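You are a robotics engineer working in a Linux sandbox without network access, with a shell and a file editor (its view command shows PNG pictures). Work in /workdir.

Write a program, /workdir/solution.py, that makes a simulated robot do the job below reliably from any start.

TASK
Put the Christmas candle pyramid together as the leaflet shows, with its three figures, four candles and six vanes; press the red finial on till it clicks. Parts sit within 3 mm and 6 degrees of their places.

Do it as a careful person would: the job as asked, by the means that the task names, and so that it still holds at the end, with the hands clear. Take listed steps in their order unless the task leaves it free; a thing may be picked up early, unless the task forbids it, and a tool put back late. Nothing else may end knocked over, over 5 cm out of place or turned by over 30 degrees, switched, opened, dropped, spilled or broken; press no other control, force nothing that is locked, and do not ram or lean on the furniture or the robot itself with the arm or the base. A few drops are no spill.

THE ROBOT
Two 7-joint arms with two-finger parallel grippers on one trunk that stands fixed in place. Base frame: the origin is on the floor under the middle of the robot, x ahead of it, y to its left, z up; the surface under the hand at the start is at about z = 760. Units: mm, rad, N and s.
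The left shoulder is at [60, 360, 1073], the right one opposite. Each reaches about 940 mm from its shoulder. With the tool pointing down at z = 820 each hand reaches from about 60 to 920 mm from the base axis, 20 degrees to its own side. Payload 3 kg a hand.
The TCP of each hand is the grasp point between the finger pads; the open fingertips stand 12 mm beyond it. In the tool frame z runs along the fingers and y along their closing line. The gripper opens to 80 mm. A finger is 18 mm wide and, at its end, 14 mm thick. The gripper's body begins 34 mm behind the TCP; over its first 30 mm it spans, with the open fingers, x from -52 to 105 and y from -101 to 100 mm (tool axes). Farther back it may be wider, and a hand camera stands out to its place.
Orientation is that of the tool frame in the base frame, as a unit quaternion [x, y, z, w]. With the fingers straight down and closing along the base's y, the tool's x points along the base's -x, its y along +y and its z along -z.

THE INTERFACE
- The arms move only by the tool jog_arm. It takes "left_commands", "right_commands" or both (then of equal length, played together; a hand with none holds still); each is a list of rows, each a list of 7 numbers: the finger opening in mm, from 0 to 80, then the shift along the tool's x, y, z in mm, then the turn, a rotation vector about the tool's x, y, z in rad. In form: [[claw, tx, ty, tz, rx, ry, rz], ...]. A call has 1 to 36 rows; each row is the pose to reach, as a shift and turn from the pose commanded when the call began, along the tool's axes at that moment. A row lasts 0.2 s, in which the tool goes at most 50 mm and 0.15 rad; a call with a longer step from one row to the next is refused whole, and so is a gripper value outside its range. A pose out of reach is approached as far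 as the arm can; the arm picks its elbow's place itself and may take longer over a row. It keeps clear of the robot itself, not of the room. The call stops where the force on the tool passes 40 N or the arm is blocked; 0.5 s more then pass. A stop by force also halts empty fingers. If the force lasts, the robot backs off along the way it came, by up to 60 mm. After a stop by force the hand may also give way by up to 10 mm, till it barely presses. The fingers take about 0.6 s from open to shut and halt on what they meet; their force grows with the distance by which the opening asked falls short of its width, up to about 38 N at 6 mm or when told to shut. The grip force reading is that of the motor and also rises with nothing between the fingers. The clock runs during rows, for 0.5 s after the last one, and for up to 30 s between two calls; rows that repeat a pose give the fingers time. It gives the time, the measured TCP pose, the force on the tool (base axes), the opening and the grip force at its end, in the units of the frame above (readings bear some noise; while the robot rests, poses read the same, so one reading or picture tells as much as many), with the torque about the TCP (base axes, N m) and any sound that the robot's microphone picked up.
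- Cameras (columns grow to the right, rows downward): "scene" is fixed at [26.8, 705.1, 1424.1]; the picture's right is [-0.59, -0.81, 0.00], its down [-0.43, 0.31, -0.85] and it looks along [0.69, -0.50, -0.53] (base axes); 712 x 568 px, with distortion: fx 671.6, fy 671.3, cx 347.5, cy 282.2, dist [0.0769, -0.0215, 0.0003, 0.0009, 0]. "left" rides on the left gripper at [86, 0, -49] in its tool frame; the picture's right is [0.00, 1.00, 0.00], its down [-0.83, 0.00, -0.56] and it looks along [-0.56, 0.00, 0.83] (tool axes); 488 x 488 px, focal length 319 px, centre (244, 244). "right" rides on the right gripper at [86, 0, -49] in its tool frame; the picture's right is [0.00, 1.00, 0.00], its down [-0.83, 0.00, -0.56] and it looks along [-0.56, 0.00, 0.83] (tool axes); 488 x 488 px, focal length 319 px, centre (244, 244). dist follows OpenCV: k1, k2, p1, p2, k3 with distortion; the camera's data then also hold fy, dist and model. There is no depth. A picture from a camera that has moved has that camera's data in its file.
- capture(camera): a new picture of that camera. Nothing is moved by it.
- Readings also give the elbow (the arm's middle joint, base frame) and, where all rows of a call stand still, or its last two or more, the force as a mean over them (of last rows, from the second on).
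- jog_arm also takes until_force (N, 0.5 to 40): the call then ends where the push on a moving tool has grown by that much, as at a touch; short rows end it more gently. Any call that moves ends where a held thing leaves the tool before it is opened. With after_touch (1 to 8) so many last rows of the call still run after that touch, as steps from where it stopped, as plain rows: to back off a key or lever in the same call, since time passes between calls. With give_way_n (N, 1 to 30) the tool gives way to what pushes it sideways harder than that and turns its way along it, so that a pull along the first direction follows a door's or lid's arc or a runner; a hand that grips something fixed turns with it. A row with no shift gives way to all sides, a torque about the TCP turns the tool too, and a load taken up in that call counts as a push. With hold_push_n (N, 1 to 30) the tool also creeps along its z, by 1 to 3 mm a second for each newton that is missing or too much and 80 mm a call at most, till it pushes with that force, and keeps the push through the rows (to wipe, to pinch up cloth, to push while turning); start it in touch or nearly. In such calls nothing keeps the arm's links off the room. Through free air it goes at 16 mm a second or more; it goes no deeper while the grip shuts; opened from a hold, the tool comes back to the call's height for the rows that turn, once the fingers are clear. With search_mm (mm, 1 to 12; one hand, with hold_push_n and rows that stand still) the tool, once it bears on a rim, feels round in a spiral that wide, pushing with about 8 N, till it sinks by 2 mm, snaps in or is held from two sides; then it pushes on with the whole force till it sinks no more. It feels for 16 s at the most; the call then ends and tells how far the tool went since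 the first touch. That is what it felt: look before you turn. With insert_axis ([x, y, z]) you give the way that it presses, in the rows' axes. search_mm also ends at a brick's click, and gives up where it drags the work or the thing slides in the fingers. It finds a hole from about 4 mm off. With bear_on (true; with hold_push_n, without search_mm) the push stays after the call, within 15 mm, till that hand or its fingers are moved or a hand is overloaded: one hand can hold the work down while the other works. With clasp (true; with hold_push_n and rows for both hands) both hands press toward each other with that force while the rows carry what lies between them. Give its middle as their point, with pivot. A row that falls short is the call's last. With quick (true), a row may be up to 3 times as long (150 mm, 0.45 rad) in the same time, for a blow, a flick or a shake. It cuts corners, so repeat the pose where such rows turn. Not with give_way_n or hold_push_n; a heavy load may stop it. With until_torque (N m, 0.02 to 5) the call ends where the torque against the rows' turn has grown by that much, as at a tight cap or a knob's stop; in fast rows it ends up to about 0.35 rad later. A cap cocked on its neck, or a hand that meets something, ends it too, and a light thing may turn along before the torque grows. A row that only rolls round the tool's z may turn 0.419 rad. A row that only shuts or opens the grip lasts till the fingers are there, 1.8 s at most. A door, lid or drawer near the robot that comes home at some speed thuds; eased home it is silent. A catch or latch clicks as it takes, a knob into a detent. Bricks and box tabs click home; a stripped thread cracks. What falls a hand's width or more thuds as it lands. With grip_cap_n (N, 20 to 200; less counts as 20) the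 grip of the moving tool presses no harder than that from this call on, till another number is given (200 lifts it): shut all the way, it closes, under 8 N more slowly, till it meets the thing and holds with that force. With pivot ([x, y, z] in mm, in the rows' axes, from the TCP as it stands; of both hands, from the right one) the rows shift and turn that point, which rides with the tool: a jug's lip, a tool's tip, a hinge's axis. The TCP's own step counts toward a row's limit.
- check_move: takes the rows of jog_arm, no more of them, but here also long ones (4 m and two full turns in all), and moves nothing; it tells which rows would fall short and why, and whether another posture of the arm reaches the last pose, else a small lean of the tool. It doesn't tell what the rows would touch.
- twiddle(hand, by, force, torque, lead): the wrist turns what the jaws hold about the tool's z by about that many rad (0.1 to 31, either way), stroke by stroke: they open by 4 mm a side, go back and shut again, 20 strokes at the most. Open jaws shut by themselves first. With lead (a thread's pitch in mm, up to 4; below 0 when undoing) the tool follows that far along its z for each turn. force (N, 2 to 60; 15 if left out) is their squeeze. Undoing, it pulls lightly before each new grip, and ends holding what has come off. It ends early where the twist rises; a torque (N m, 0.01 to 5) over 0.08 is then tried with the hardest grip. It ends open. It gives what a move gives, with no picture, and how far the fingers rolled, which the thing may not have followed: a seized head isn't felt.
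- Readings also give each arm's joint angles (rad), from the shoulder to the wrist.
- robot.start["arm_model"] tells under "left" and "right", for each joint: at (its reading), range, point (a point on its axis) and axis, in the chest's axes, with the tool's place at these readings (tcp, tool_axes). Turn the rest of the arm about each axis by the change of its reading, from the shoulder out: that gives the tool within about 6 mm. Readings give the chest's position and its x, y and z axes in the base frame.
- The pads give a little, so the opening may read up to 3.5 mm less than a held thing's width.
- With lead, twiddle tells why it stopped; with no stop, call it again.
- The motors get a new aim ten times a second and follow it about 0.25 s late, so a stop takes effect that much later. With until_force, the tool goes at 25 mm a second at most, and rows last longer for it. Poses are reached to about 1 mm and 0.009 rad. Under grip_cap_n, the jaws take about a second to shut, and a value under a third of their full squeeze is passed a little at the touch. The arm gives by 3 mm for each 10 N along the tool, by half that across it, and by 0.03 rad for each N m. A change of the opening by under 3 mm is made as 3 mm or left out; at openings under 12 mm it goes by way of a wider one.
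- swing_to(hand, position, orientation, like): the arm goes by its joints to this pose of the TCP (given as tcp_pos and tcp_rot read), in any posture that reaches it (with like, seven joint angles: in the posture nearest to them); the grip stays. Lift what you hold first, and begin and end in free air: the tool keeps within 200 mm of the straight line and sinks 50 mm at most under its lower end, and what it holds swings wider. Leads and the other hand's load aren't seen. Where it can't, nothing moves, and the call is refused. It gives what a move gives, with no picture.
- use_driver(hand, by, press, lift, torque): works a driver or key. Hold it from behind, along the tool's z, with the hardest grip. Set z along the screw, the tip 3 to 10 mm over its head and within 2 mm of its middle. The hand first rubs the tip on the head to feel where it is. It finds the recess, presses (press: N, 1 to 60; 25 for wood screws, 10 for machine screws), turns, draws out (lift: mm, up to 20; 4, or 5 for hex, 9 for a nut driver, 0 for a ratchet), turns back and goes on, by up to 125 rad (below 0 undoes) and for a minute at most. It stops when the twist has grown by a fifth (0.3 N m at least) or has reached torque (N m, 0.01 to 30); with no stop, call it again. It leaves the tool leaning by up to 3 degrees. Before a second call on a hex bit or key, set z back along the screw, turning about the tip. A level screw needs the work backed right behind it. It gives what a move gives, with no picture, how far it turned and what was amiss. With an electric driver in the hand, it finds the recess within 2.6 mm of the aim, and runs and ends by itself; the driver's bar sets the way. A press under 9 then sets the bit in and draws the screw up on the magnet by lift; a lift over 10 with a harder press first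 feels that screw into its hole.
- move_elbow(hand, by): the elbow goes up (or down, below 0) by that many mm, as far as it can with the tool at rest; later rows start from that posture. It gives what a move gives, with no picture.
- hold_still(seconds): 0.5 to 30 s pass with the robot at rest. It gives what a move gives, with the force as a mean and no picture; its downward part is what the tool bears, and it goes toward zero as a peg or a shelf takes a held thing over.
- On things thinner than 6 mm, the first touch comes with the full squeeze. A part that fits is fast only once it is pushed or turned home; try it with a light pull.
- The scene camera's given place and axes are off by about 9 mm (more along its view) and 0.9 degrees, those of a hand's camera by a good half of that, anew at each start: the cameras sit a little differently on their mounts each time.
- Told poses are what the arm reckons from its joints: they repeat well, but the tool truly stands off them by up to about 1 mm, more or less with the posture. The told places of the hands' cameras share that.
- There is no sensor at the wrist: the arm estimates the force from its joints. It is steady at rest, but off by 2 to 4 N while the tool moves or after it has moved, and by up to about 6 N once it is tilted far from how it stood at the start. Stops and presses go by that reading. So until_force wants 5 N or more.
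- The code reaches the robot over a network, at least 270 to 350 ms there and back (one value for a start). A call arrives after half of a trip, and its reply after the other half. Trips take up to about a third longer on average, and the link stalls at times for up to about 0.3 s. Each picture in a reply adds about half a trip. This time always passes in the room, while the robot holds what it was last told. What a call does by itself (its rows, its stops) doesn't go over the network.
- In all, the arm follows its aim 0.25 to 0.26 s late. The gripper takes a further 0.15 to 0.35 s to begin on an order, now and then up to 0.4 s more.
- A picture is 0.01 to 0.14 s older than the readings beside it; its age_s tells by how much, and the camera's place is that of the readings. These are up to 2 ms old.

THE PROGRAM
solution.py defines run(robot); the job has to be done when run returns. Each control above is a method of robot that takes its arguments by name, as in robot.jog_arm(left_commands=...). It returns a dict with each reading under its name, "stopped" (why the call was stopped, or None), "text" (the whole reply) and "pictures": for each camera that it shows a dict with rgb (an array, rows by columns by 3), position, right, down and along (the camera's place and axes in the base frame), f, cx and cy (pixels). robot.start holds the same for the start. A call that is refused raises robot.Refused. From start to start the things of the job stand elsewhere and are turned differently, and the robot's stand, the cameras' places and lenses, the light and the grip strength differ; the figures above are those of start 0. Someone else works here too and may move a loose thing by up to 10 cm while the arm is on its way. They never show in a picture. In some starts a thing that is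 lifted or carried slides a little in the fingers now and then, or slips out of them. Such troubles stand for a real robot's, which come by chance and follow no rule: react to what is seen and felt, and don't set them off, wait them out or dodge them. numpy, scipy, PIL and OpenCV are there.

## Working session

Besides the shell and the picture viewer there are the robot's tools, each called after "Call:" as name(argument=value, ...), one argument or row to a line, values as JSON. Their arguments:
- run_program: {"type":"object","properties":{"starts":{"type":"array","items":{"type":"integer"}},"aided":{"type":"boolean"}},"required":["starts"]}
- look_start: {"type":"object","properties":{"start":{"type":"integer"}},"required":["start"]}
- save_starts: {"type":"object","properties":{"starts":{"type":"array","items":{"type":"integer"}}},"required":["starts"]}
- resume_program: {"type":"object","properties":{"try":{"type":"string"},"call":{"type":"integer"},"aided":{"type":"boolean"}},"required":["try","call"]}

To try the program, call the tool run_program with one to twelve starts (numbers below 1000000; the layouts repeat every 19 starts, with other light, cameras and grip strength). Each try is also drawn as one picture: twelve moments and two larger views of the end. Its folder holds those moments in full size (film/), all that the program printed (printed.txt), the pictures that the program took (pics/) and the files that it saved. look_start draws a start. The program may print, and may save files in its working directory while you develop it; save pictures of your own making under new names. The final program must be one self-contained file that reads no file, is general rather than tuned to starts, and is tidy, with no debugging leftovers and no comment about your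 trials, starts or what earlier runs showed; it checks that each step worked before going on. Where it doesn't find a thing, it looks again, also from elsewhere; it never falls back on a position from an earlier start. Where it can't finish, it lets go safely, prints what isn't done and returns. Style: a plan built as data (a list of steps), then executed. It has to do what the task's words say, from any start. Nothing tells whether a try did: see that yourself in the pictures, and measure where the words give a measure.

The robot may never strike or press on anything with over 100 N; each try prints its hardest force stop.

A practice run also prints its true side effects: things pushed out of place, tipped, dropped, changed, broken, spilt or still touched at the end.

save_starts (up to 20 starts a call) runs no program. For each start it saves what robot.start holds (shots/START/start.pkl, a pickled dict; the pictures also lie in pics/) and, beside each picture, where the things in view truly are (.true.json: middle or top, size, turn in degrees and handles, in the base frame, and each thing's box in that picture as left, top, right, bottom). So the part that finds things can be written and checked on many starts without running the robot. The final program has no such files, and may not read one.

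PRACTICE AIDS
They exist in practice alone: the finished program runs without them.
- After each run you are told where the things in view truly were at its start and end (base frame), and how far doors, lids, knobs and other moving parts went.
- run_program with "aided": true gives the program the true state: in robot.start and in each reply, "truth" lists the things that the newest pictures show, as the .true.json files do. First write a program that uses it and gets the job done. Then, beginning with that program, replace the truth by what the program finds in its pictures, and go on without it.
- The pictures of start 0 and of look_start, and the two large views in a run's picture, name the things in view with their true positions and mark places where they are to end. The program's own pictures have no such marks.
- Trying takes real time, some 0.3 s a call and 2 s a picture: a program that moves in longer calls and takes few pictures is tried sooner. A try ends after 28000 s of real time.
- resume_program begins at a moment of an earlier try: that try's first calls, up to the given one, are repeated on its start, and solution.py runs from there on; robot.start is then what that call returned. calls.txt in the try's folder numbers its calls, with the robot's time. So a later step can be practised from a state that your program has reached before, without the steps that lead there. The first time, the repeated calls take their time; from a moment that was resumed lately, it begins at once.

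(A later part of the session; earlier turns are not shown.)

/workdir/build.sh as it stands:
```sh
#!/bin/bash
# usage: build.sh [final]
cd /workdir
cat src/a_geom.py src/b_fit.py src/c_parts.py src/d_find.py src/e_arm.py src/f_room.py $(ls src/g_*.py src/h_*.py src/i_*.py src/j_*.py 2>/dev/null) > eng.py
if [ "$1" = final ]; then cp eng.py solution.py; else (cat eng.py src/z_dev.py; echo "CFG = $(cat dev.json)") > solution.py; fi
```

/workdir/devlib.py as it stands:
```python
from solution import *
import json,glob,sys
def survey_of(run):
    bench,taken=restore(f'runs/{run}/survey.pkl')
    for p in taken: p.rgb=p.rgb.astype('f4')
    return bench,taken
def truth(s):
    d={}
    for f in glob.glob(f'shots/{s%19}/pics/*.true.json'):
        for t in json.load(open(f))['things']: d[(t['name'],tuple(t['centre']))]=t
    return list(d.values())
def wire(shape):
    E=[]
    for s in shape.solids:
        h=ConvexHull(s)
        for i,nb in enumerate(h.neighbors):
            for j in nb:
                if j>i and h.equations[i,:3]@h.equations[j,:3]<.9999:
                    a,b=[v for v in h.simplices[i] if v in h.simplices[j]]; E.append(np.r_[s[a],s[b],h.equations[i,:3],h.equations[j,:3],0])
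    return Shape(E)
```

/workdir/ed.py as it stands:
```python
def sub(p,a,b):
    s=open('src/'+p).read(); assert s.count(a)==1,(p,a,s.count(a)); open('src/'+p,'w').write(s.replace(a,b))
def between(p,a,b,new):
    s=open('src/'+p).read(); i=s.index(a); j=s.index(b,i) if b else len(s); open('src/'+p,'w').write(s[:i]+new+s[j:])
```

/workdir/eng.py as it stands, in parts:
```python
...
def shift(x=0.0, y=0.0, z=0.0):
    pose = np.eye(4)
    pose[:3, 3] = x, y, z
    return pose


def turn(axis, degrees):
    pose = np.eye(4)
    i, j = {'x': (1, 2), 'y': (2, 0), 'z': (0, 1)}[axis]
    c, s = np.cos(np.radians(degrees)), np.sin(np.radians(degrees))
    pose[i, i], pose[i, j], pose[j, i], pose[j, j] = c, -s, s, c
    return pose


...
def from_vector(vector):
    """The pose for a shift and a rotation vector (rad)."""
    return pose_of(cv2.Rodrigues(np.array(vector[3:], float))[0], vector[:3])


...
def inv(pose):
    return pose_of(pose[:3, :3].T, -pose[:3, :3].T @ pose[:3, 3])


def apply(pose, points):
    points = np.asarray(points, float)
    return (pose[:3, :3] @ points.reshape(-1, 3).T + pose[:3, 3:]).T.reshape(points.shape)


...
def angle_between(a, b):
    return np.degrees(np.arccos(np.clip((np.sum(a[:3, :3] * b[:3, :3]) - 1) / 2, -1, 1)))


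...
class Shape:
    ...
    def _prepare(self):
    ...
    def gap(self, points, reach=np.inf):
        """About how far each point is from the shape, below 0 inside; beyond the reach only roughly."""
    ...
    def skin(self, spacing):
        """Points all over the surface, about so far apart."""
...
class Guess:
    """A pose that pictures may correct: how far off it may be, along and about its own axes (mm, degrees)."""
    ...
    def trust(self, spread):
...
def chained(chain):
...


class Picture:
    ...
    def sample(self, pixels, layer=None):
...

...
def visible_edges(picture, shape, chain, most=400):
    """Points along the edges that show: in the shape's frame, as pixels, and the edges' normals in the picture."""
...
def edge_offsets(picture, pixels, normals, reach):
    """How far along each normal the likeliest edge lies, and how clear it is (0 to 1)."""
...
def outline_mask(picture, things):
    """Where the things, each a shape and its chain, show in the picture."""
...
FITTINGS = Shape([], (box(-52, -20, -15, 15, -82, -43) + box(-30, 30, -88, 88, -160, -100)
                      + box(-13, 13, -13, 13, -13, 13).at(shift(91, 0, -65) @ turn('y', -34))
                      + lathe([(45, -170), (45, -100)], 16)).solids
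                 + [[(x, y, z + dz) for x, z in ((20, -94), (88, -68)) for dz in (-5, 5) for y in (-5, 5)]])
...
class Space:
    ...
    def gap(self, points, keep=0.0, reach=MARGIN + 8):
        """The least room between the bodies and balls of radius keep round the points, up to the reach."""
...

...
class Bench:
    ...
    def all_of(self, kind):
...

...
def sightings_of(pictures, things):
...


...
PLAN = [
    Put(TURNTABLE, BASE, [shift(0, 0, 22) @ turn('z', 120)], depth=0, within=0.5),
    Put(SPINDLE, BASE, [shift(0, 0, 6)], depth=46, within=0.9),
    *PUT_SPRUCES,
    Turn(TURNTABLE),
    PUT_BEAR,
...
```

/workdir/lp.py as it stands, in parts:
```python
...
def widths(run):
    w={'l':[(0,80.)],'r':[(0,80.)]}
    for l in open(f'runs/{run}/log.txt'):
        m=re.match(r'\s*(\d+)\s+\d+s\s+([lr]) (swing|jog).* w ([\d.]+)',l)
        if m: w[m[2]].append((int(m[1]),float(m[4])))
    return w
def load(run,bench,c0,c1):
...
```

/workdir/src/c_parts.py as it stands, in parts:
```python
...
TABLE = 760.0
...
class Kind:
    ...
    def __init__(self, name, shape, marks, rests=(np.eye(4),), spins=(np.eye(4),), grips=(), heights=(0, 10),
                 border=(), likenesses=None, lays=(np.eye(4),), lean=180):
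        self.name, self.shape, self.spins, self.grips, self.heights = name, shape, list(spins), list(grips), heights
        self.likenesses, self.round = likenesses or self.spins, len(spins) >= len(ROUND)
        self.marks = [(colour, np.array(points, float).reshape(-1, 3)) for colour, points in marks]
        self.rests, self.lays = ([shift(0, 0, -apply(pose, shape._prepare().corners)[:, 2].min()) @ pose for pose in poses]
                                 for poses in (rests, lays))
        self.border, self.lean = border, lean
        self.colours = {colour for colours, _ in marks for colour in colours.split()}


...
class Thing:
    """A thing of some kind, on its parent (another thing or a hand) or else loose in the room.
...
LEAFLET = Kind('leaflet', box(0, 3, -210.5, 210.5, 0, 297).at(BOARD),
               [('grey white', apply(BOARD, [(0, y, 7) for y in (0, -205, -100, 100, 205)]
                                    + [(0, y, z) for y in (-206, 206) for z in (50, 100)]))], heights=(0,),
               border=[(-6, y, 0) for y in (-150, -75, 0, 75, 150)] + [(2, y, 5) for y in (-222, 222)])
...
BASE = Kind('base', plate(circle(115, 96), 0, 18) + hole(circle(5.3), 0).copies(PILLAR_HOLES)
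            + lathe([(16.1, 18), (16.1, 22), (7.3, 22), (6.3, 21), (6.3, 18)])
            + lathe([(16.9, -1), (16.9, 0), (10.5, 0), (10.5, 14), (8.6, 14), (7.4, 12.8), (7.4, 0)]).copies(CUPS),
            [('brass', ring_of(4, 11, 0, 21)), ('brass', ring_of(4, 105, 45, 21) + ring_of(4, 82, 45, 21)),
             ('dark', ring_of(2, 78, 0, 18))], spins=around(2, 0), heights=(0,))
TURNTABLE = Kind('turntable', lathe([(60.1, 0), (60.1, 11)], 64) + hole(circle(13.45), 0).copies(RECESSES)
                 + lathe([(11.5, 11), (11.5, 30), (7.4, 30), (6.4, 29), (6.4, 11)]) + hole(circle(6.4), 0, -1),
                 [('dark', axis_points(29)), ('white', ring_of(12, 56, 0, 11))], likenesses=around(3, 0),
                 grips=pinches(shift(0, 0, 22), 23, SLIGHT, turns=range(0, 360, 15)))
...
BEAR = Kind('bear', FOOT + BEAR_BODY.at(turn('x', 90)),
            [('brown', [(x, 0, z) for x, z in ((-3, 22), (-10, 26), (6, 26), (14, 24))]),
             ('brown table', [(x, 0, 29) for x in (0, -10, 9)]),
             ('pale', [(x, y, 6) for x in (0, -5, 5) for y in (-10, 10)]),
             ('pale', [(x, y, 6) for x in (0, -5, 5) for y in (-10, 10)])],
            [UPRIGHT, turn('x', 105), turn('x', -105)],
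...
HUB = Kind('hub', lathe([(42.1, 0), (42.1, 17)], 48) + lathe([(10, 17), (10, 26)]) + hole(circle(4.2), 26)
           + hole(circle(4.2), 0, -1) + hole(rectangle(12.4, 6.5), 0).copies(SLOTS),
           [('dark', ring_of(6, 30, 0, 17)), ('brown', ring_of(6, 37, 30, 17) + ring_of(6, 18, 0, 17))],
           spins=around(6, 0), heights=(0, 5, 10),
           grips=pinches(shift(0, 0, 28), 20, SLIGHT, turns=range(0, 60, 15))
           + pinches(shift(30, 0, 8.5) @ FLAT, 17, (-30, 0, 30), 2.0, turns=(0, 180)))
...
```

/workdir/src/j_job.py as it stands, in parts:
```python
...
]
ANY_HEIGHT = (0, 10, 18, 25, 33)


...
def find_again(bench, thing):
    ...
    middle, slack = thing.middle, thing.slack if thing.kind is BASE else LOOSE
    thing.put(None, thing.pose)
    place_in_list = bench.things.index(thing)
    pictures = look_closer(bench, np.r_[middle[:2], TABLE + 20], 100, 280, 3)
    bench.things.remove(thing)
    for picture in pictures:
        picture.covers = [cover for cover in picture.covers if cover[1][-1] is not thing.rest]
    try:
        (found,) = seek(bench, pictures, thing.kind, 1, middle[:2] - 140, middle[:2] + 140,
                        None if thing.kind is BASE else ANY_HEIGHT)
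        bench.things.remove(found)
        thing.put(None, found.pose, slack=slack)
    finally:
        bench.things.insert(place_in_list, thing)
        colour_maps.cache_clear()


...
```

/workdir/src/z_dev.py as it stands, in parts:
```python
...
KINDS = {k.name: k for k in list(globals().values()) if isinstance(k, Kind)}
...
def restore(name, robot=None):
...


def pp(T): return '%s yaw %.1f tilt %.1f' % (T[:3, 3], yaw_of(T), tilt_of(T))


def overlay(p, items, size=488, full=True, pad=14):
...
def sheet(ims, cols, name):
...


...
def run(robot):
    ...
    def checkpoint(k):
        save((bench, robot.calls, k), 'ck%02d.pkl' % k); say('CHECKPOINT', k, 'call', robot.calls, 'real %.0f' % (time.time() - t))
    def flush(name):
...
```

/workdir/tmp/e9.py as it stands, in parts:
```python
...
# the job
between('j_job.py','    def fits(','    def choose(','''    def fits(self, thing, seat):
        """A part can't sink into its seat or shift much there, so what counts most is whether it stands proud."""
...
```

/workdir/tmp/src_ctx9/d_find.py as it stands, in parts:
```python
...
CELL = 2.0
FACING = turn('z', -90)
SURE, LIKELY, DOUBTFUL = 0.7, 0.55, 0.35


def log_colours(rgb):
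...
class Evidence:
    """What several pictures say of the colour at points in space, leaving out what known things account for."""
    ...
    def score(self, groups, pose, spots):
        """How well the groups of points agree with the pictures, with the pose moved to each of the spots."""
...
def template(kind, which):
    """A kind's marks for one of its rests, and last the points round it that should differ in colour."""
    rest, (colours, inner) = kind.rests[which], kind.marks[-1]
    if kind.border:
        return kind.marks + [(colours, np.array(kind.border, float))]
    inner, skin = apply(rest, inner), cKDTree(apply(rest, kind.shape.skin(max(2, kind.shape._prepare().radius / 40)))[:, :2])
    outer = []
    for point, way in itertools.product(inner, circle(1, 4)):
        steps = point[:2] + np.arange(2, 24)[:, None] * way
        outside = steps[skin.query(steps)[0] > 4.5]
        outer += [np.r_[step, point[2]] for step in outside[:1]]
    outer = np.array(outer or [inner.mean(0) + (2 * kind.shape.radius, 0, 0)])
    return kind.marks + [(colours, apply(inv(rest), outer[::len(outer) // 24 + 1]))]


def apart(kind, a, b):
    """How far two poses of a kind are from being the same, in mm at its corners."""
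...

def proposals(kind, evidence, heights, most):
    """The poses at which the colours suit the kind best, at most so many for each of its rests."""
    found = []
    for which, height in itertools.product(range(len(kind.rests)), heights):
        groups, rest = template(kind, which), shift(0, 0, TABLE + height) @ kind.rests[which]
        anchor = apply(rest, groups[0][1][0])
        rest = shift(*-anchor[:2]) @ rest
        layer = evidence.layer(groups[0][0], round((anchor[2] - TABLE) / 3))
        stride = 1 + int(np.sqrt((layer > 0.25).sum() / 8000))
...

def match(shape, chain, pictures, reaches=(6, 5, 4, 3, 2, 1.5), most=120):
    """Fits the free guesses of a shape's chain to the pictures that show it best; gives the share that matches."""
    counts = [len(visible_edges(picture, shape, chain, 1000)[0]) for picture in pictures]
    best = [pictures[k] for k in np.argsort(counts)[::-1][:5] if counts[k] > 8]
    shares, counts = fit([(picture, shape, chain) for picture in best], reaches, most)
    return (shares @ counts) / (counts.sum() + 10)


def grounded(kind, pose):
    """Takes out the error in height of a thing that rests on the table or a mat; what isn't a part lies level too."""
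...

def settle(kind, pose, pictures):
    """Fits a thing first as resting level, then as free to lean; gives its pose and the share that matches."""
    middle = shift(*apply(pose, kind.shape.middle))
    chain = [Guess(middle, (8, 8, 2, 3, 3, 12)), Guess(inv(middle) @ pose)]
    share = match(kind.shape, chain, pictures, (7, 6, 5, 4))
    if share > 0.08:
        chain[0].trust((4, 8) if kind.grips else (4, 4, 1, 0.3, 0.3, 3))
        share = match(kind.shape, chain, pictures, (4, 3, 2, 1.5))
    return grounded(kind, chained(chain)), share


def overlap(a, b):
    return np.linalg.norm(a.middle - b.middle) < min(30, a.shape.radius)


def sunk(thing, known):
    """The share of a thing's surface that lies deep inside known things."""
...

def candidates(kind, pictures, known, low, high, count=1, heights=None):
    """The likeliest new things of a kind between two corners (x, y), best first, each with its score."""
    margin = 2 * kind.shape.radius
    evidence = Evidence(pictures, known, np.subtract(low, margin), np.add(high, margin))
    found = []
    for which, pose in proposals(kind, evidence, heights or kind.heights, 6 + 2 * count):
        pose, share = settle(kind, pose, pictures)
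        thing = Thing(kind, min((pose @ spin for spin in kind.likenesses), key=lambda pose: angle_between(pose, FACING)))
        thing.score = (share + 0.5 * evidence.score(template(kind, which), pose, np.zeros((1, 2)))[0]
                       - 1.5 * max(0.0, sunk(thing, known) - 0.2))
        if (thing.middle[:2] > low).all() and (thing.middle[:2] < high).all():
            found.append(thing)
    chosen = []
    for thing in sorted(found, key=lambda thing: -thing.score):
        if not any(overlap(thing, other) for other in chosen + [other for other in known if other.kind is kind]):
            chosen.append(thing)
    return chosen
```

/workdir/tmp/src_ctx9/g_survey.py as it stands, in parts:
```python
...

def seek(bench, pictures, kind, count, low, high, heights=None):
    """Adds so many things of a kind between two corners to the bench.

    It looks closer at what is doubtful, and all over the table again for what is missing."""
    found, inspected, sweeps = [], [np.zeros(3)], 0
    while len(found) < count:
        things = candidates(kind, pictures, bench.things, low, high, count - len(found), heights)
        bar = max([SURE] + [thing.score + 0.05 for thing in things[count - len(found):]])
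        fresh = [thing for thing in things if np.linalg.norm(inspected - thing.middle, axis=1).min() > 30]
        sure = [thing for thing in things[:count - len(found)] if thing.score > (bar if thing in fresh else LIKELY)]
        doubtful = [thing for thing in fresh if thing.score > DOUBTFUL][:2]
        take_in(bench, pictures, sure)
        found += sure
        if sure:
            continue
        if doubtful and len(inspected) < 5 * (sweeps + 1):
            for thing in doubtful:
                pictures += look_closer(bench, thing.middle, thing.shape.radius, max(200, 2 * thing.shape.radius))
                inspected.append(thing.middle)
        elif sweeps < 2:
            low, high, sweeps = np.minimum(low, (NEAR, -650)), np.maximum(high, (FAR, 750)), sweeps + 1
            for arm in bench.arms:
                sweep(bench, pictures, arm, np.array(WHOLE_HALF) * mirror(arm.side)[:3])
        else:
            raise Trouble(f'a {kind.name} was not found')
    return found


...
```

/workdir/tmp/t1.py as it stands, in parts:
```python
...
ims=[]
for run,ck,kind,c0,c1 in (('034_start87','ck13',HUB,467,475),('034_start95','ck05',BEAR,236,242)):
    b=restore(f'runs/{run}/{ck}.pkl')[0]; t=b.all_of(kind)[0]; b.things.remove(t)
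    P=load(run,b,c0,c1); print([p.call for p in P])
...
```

View /workdir/tmp/a.png

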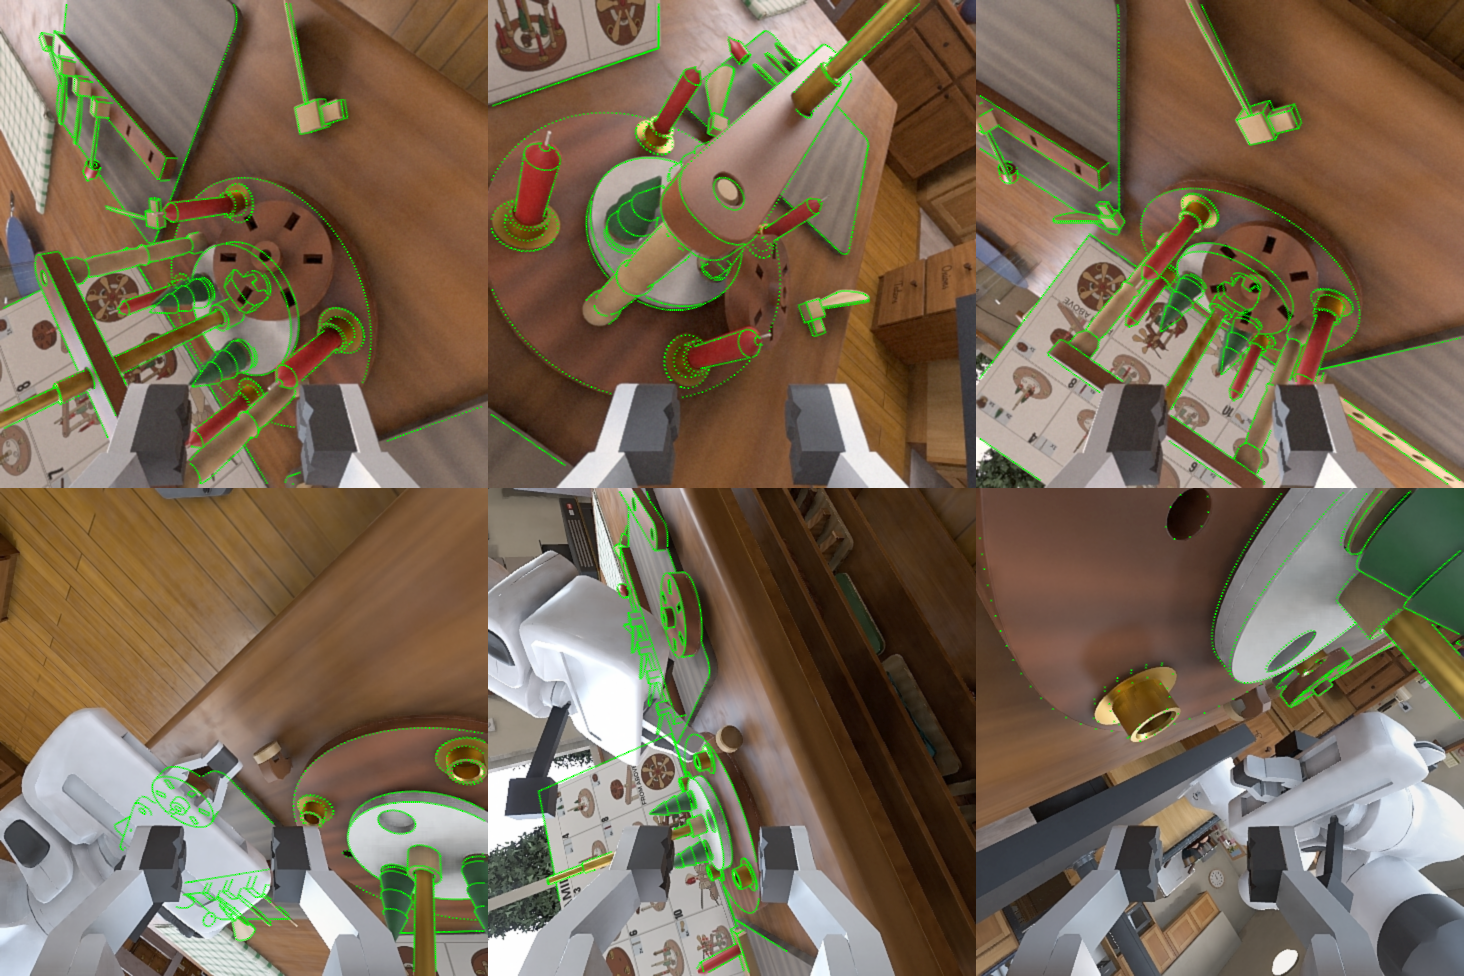

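```bash
cd /workdir && cp -r src tmp/src_ctx10 && cat > tmp/e1.py <<'E'
from ed import *
sub('c_parts.py','''        self.rests, self.lays = ([shift(0, 0, -apply(pose, shape._prepare().corners)[:, 2].min()) @ pose for pose in poses]
                                 for poses in (rests, lays))
        self.border, self.lean = border, lean
        self.colours = {colour for colours, _ in marks for colour in colours.split()}
''','''        self.rests, self.lays = ([self.standing(pose) for pose in poses] for poses in (rests, lays))
        self.border, self.lean = border, lean
        self.colours = {colour for colours, _ in marks for colour in colours.split()}

    def standing(self, pose):
        return shift(0, 0, -apply(pose, self.shape._prepare().corners)[:, 2].min()) @ pose

    @functools.cached_property
    def tumbles(self):
        """Its rests, and enough other leanings to come near to any in which it may end when it falls."""
        poses = list(self.rests)
        for tilt, spin in itertools.product(range(0, 181, 10), range(0, 360, 10)):
            pose = turn('y', tilt) @ turn('z', spin)
            if (np.array(poses)[:, 2, :3] @ (pose @ np.array(self.likenesses))[:, 2, :3].T).max() < np.cos(np.radians(19)):
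                poses.append(self.standing(pose))
        return poses
''')
sub('d_find.py','''    """A kind's marks for one of its rests, and last the points round it that should differ in colour."""
    rest, (colours, inner) = kind.rests[which], kind.marks[-1]''','''    """A kind's marks for one of its tumbles, and last the points round it that should differ in colour."""
    rest, (colours, inner) = kind.tumbles[which], kind.marks[-1]''')
between('d_find.py','def proposals(','def match(','''def proposals(kind, evidence, fallen, most):
    """The poses at which the colours suit the kind best, at most so many for each of its rests.

    What has fallen may lean in any way, and lie on other things."""
    found, rests = [], kind.tumbles if fallen else kind.rests
    for which, height in itertools.product(range(len(rests)), ANY_HEIGHT if fallen else kind.heights):
        groups, rest = template(kind, which), shift(0, 0, TABLE + height) @ rests[which]
        anchor = apply(rest, groups[0][1][0])
        rest = shift(*-anchor[:2]) @ rest
        layer = evidence.layer(groups[0][0], round((anchor[2] - TABLE) / 3))
        usual = which < len(kind.rests)
        stride = 1 + int(np.sqrt((layer > 0.25).sum() / (8000 if usual else 1500)))
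        spots = evidence.low + CELL * stride * np.argwhere(layer[::stride, ::stride] > 0.25)[:, ::-1]
        if not len(spots):
            continue
        repeats = sum(spin[2, 2] > 0 for spin in kind.likenesses) if rest[2, 2] > 0.99 else 1
        step = min(15.0, (180 if usual else 500) / kind.shape.radius + 1)
        for yaw in np.arange(0, 360 / repeats - 1e-6, step):
            scores = evidence.score(groups, turn('z', yaw) @ rest, spots)
            for _ in range(8 if usual else 2):
                best = scores.argmax()
                if scores[best] < 0.25:
                    break
                found.append((scores[best], which, shift(*spots[best]) @ turn('z', yaw) @ rest))
                scores[np.linalg.norm(spots - spots[best], axis=1) < 14] = 0
    chosen = []
    for _, which, pose in sorted(found, key=lambda item: -item[0]):
        middle, usual = apply(pose, kind.shape.middle), which < len(kind.rests)
        alike = [(spot, other) for rest, spot, other in chosen if rest == which]
        rivals = [other for spot, other in alike if np.linalg.norm(spot - middle) < 30]
        if (len(rivals) < (8 if kind is TURNTABLE else 4) and len(alike) < most and (usual or len(chosen) < 70)
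                and all(apart(kind, pose, other) > 8 for other in rivals)):
            chosen.append((which, middle, pose))
    return [(which, pose) for which, _, pose in chosen]


''')
between('d_find.py','def settle(','def overlap(','''def settle(kind, pose, pictures, level=True):
    """Fits a thing first as resting about as it is given, then as free to lean; gives its pose and the share that matches."""
    middle = shift(*apply(pose, kind.shape.middle))
    chain = [Guess(middle, (8, 8, 2, 3, 3, 12) if level else (6, 12)), Guess(inv(middle) @ pose)]
    share = match(kind.shape, chain, pictures, (7, 6, 5, 4))
    if share > 0.08:
        chain[0].trust((4, 8) if kind.grips else (4, 4, 1, 0.3, 0.3, 3))
        share = match(kind.shape, chain, pictures, (4, 3, 2, 1.5))
    return grounded(kind, chained(chain)), share


''')
between('d_find.py','def candidates(',None,'''def printed(thing, known):
    """Is it only a picture of the thing on the leaflet?"""
    return any(other.shape.gap(apply(inv(other.pose) @ thing.pose, thing.shape.skin(6))).min() < 1
               for other in known if other.kind is LEAFLET and thing.kind.grips)


def candidates(kind, pictures, known, low, high, count=1, fallen=False):
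    """The likeliest new things of a kind between two corners (x, y), best first, each with its score."""
    margin = 2 * kind.shape.radius
    evidence = Evidence(pictures, [thing for thing in known if not (fallen and thing.kind is BASE)],
                        np.subtract(low, margin), np.add(high, margin))
    found = []
    for which, pose in proposals(kind, evidence, fallen, 6 + 2 * count):
        pose, share = settle(kind, pose, pictures, which < len(kind.rests))
        thing = Thing(kind, min((pose @ spin for spin in kind.likenesses), key=lambda pose: angle_between(pose, FACING)))
        thing.score = (share + 0.5 * evidence.score(template(kind, which), pose, np.zeros((1, 2)))[0]
                       - 1.5 * max(0.0, sunk(thing, known) - 0.2) - 0.35 * printed(thing, known))
        if (thing.middle[:2] > low).all() and (thing.middle[:2] < high).all():
            found.append(thing)
    chosen = []
    for thing in sorted(found, key=lambda thing: -thing.score):
        if not any(overlap(thing, other) for other in chosen + [other for other in known if other.kind is kind]):
            chosen.append(thing)
    return chosen
''')
sub('d_find.py','SURE, LIKELY, DOUBTFUL = 0.7, 0.55, 0.35\n','SURE, LIKELY, DOUBTFUL = 0.7, 0.55, 0.35\nANY_HEIGHT = (0, 10, 18, 25, 33)\n')
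sub('j_job.py','ANY_HEIGHT = (0, 10, 18, 25, 33)\n','')
sub('g_survey.py','low, high, heights=None):','low, high, fallen=False):')
sub('g_survey.py','count - len(found), heights)','count - len(found), fallen)')
sub('j_job.py''' if 0 else 'j_job.py','''middle[:2] + 140,
                        None if thing.kind is BASE else ANY_HEIGHT)''','''middle[:2] + 140, thing.kind is not BASE)''')
E
./py tmp/e1.py && ./build.sh && cat > tmp/t2.py <<'E'
from lp import *
for k in KINDS.values():
    t=time.time(); print(k.name,len(k.tumbles),'%.1f'%(time.time()-t),end='; ')
ims=[]
for run,ck,kind,c0,c1,at in (('034_start87','ck13',HUB,467,475,(725,-18)),('034_start95','ck05',BEAR,236,242,(601,56)),('034_start95','ck05',BEAR,236,252,(601,56))):
    b=restore(f'runs/{run}/{ck}.pkl')[0]; t=b.all_of(kind)[0]; b.things.remove(t)
    P=load(run,b,c0,c1); print([p.call for p in P]); t0=time.time()
    C=candidates(kind,P,b.things,np.subtract(at,140),np.add(at,140),1,True)
    print(kind.name,'%.0f s'%(time.time()-t0))
    for c in C[:4]: print('  %.2f'%c.score,c.middle,pp(c.pose))
    ims+=[overlay(p,[(C[0].shape,C[0].chain)],390,False,40) for p in (P[:1]+P[-3:])]
sheet(ims,4,'tmp/a.png')
E
./py tmp/t2.py
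```

```text
mat 50 0.0; leaflet 98 0.0; pin rack 50 0.0; vane rack 50 0.0; base 50 0.0; turntable 34 0.0; spindle 9 0.0; spruce 9 0.0; bear 95 0.0; pillar 5 0.0; beam 25 0.0; candle 9 0.0; hub 18 0.0; vane 90 0.0; finial 9 0.0; [469, 471, 475]
hub 9 s
  1.03 [689.82  20.63 811.46] [696.95  21.24 800.61] yaw -97.8 tilt 33.4
  0.38 [760.17 -31.37 832.07] [764.31 -19.23 829.99] yaw -94.0 tilt 80.8
[237, 239, 242]
bear 18 s
  0.80 [645.12  53.64 776.19] [629.54  53.4  772.47] yaw 0.0 tilt 73.5
  0.46 [721.9  194.31 794.6 ] [708.92 203.64 795.7 ] yaw 49.7 tilt 94.9
  0.07 [687.21 151.22 777.11] [686.32 153.31 761.25] yaw -91.3 tilt 5.5
[237, 239, 242, 246, 249, 251]
bear 25 s
  0.84 [644.24  53.5  775.26] [628.42  53.87 772.71] yaw -2.8 tilt 77.8
  0.43 [695.5  167.43 790.23] [685.24 179.12 794.09] yaw 37.7 tilt 104.0
  0.42 [716.63 191.7  794.75] [710.16 206.28 796.27] yaw 21.1 tilt 95.3
```

View /workdir/tmp/a.png

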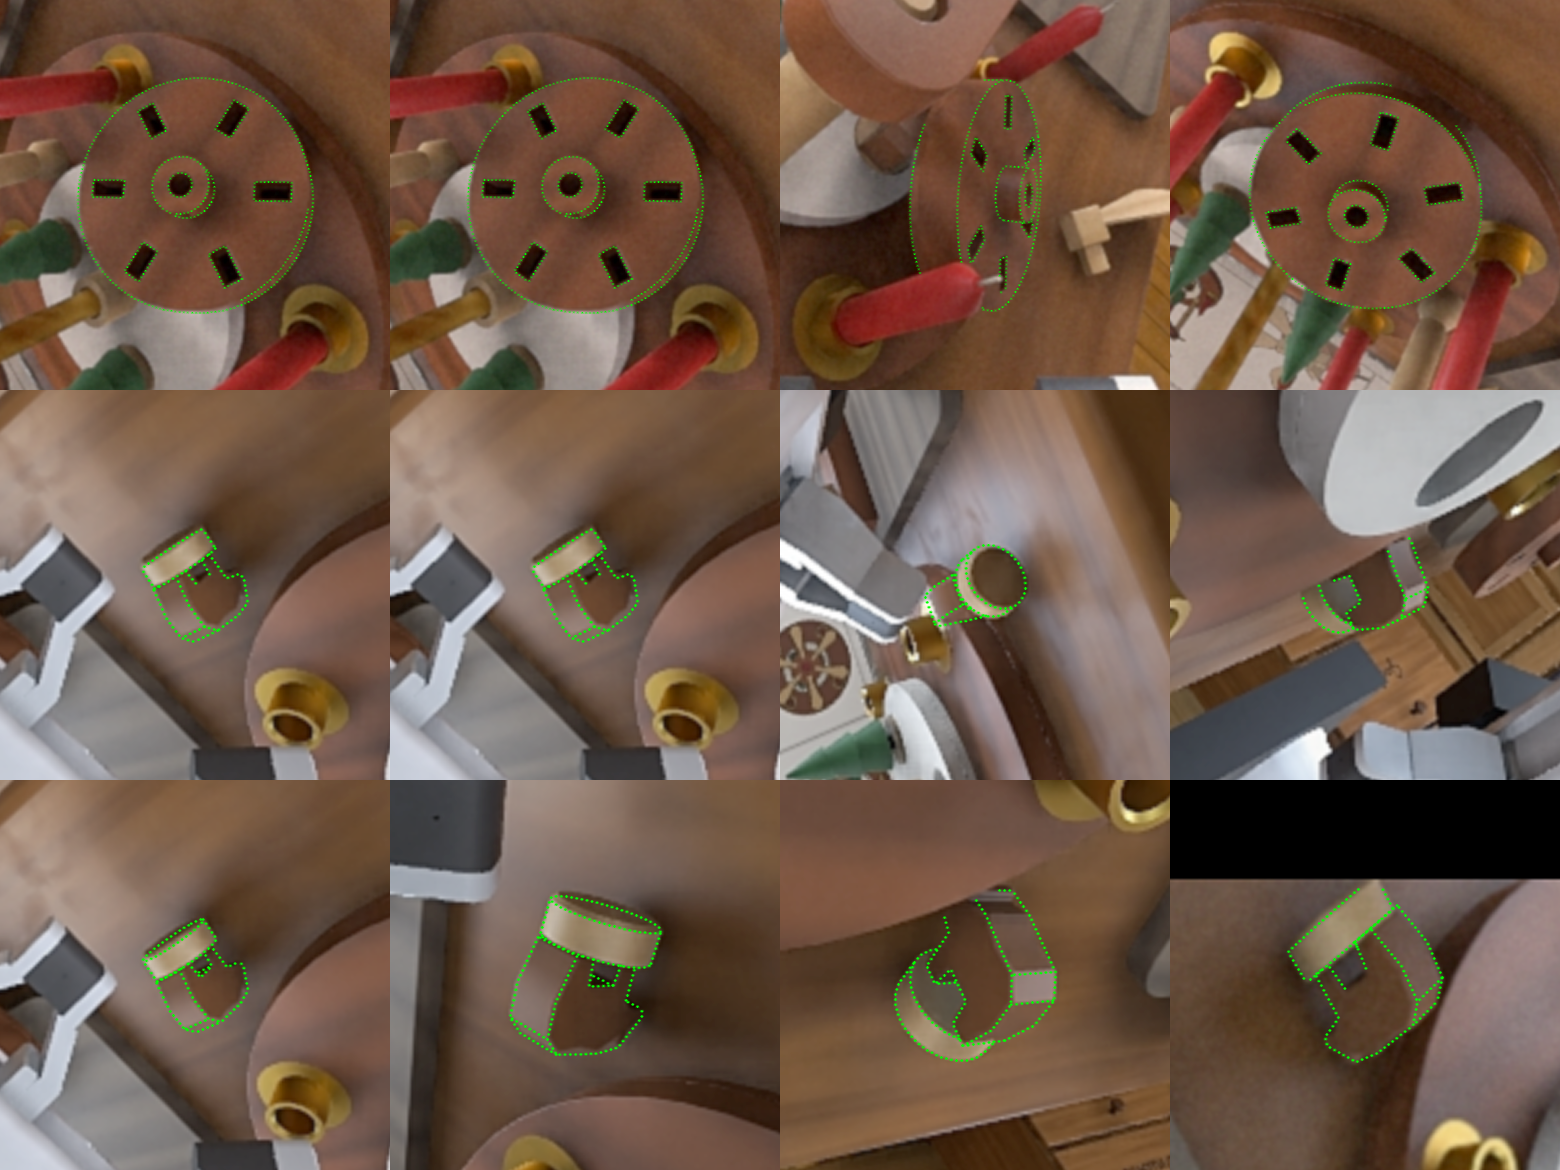

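```bash
cd /workdir && cat > tmp/t3.py <<'E'
from lp import *
def agree(pictures,things):
    found=sought=0
    for picture, shape, chain in sightings_of(pictures, things):
        _, pixels, normals = visible_edges(picture, shape, chain)
        if len(pixels):
            offset, clear = edge_offsets(picture, pixels, normals, 1.5)
            matched = clear * np.exp(-(offset / 1.1) ** 2)
            inner = picture.sample([pixels + 4 * normals, pixels - 4 * normals], outline_mask(picture, [(shape, chain)])).all(0)
            found, sought = found + matched.sum(), sought + np.where(inner, 0.3 + 0.7 * matched, 1).sum()
    return found,sought
for run in sorted(os.path.basename(r) for r in glob.glob('runs/034_*')):
    k=0; seen=set(); out=[]
    for l in open(f'runs/{run}/log.txt'):
        if 'CHECKPOINT' in l: k=int(l.split()[3])
        m=re.match(r'\s*(\d+)\s+\d+s\s+track (\w+).*in hand.*on host \[(.*)\]',l)
        if m and k not in seen and k in (0,1,2,5,6,7,8,9,10,11,12):
            seen.add(k); c=int(m[1]); b=restore(f'runs/{run}/ck{k:02d}.pkl')[0]
            host=b.all_of(PLAN[k].host)[0]; v=np.array(m[3].split(),float); v[3:]/=57.3
            P=load(run,b,c-1,c)
            if len(P)<2: continue
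            th=Thing(KINDS[m[2]],host.pose@from_vector(v))
            for p,q in (P,P[::-1]): p.covers.append((th.shape,th.chain)); p.hands=p.hands[:3]+q.hands[:3]+[(FITTINGS,q.hands[2][1])]
            f,s=agree(P,b.all_of(BASE)); out.append('%s %.2f/%d'%(m[2][:3],f/(s+10),s))
    print(run[-2:],' '.join(out))
E
./py tmp/t3.py
```

```text
81 tur 0.70/266 spi 0.68/217 spr 0.58/301 bea 0.66/292 pil 0.73/277 pil 0.63/279 bea 0.67/201 can 0.56/168 can 0.70/271 can 0.71/295 can 0.53/167
82 tur 0.64/253 spi 0.67/261 spr 0.62/248 bea 0.64/282 pil 0.76/216 pil 0.63/250 bea 0.68/352 can 0.66/194 can 0.69/275 can 0.64/235 can 0.59/172
83 tur 0.71/263 spi 0.74/251 spr 0.63/324 bea 0.68/310 pil 0.72/254 pil 0.68/288 bea 0.72/303 can 0.62/171 can 0.78/307 can 0.74/274 can 0.64/178
84 tur 0.65/266 spi 0.64/219 spr 0.58/319 bea 0.68/335 pil 0.65/238 pil 0.64/262 bea 0.66/274 can 0.62/159 can 0.68/295 can 0.68/285 can 0.55/158
85 tur 0.67/205 spi 0.72/231 spr 0.64/315 bea 0.62/288 pil 0.79/225 pil 0.66/223 bea 0.73/300 can 0.63/174 can 0.69/258 can 0.70/298 can 0.62/209
86 tur 0.23/187
87 tur 0.76/278 spi 0.73/261 spr 0.65/195 bea 0.62/289 pil 0.78/239 pil 0.65/248 bea 0.78/278 can 0.66/180 can 0.77/336 can 0.74/348 can 0.59/192
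89 tur 0.64/269 spi 0.70/252 spr 0.64/267 bea 0.66/249 pil 0.64/223 pil 0.65/272 bea 0.67/267 can 0.67/169 can 0.74/317 can 0.72/280 can 0.64/211
91 tur 0.71/249 spi 0.67/236 spr 0.58/323 bea 0.58/202 pil 0.66/254 pil 0.61/268 bea 0.58/123 can 0.69/179 can 0.68/278 can 0.67/210 can 0.59/136
94 tur 0.67/280 spi 0.67/245 spr 0.61/258 bea 0.59/331 pil 0.69/208 pil 0.61/262 bea 0.68/270 can 0.64/183 can 0.67/320 can 0.70/340 can 0.60/177
95 tur 0.64/301 spi 0.66/260 spr 0.73/377
97 tur 0.65/278 spi 0.58/209 spr 0.65/330 bea 0.59/288 pil 0.65/224 pil 0.63/246 bea 0.68/239 can 0.54/135 can 0.68/304 can 0.66/229 can 0.59/136
```

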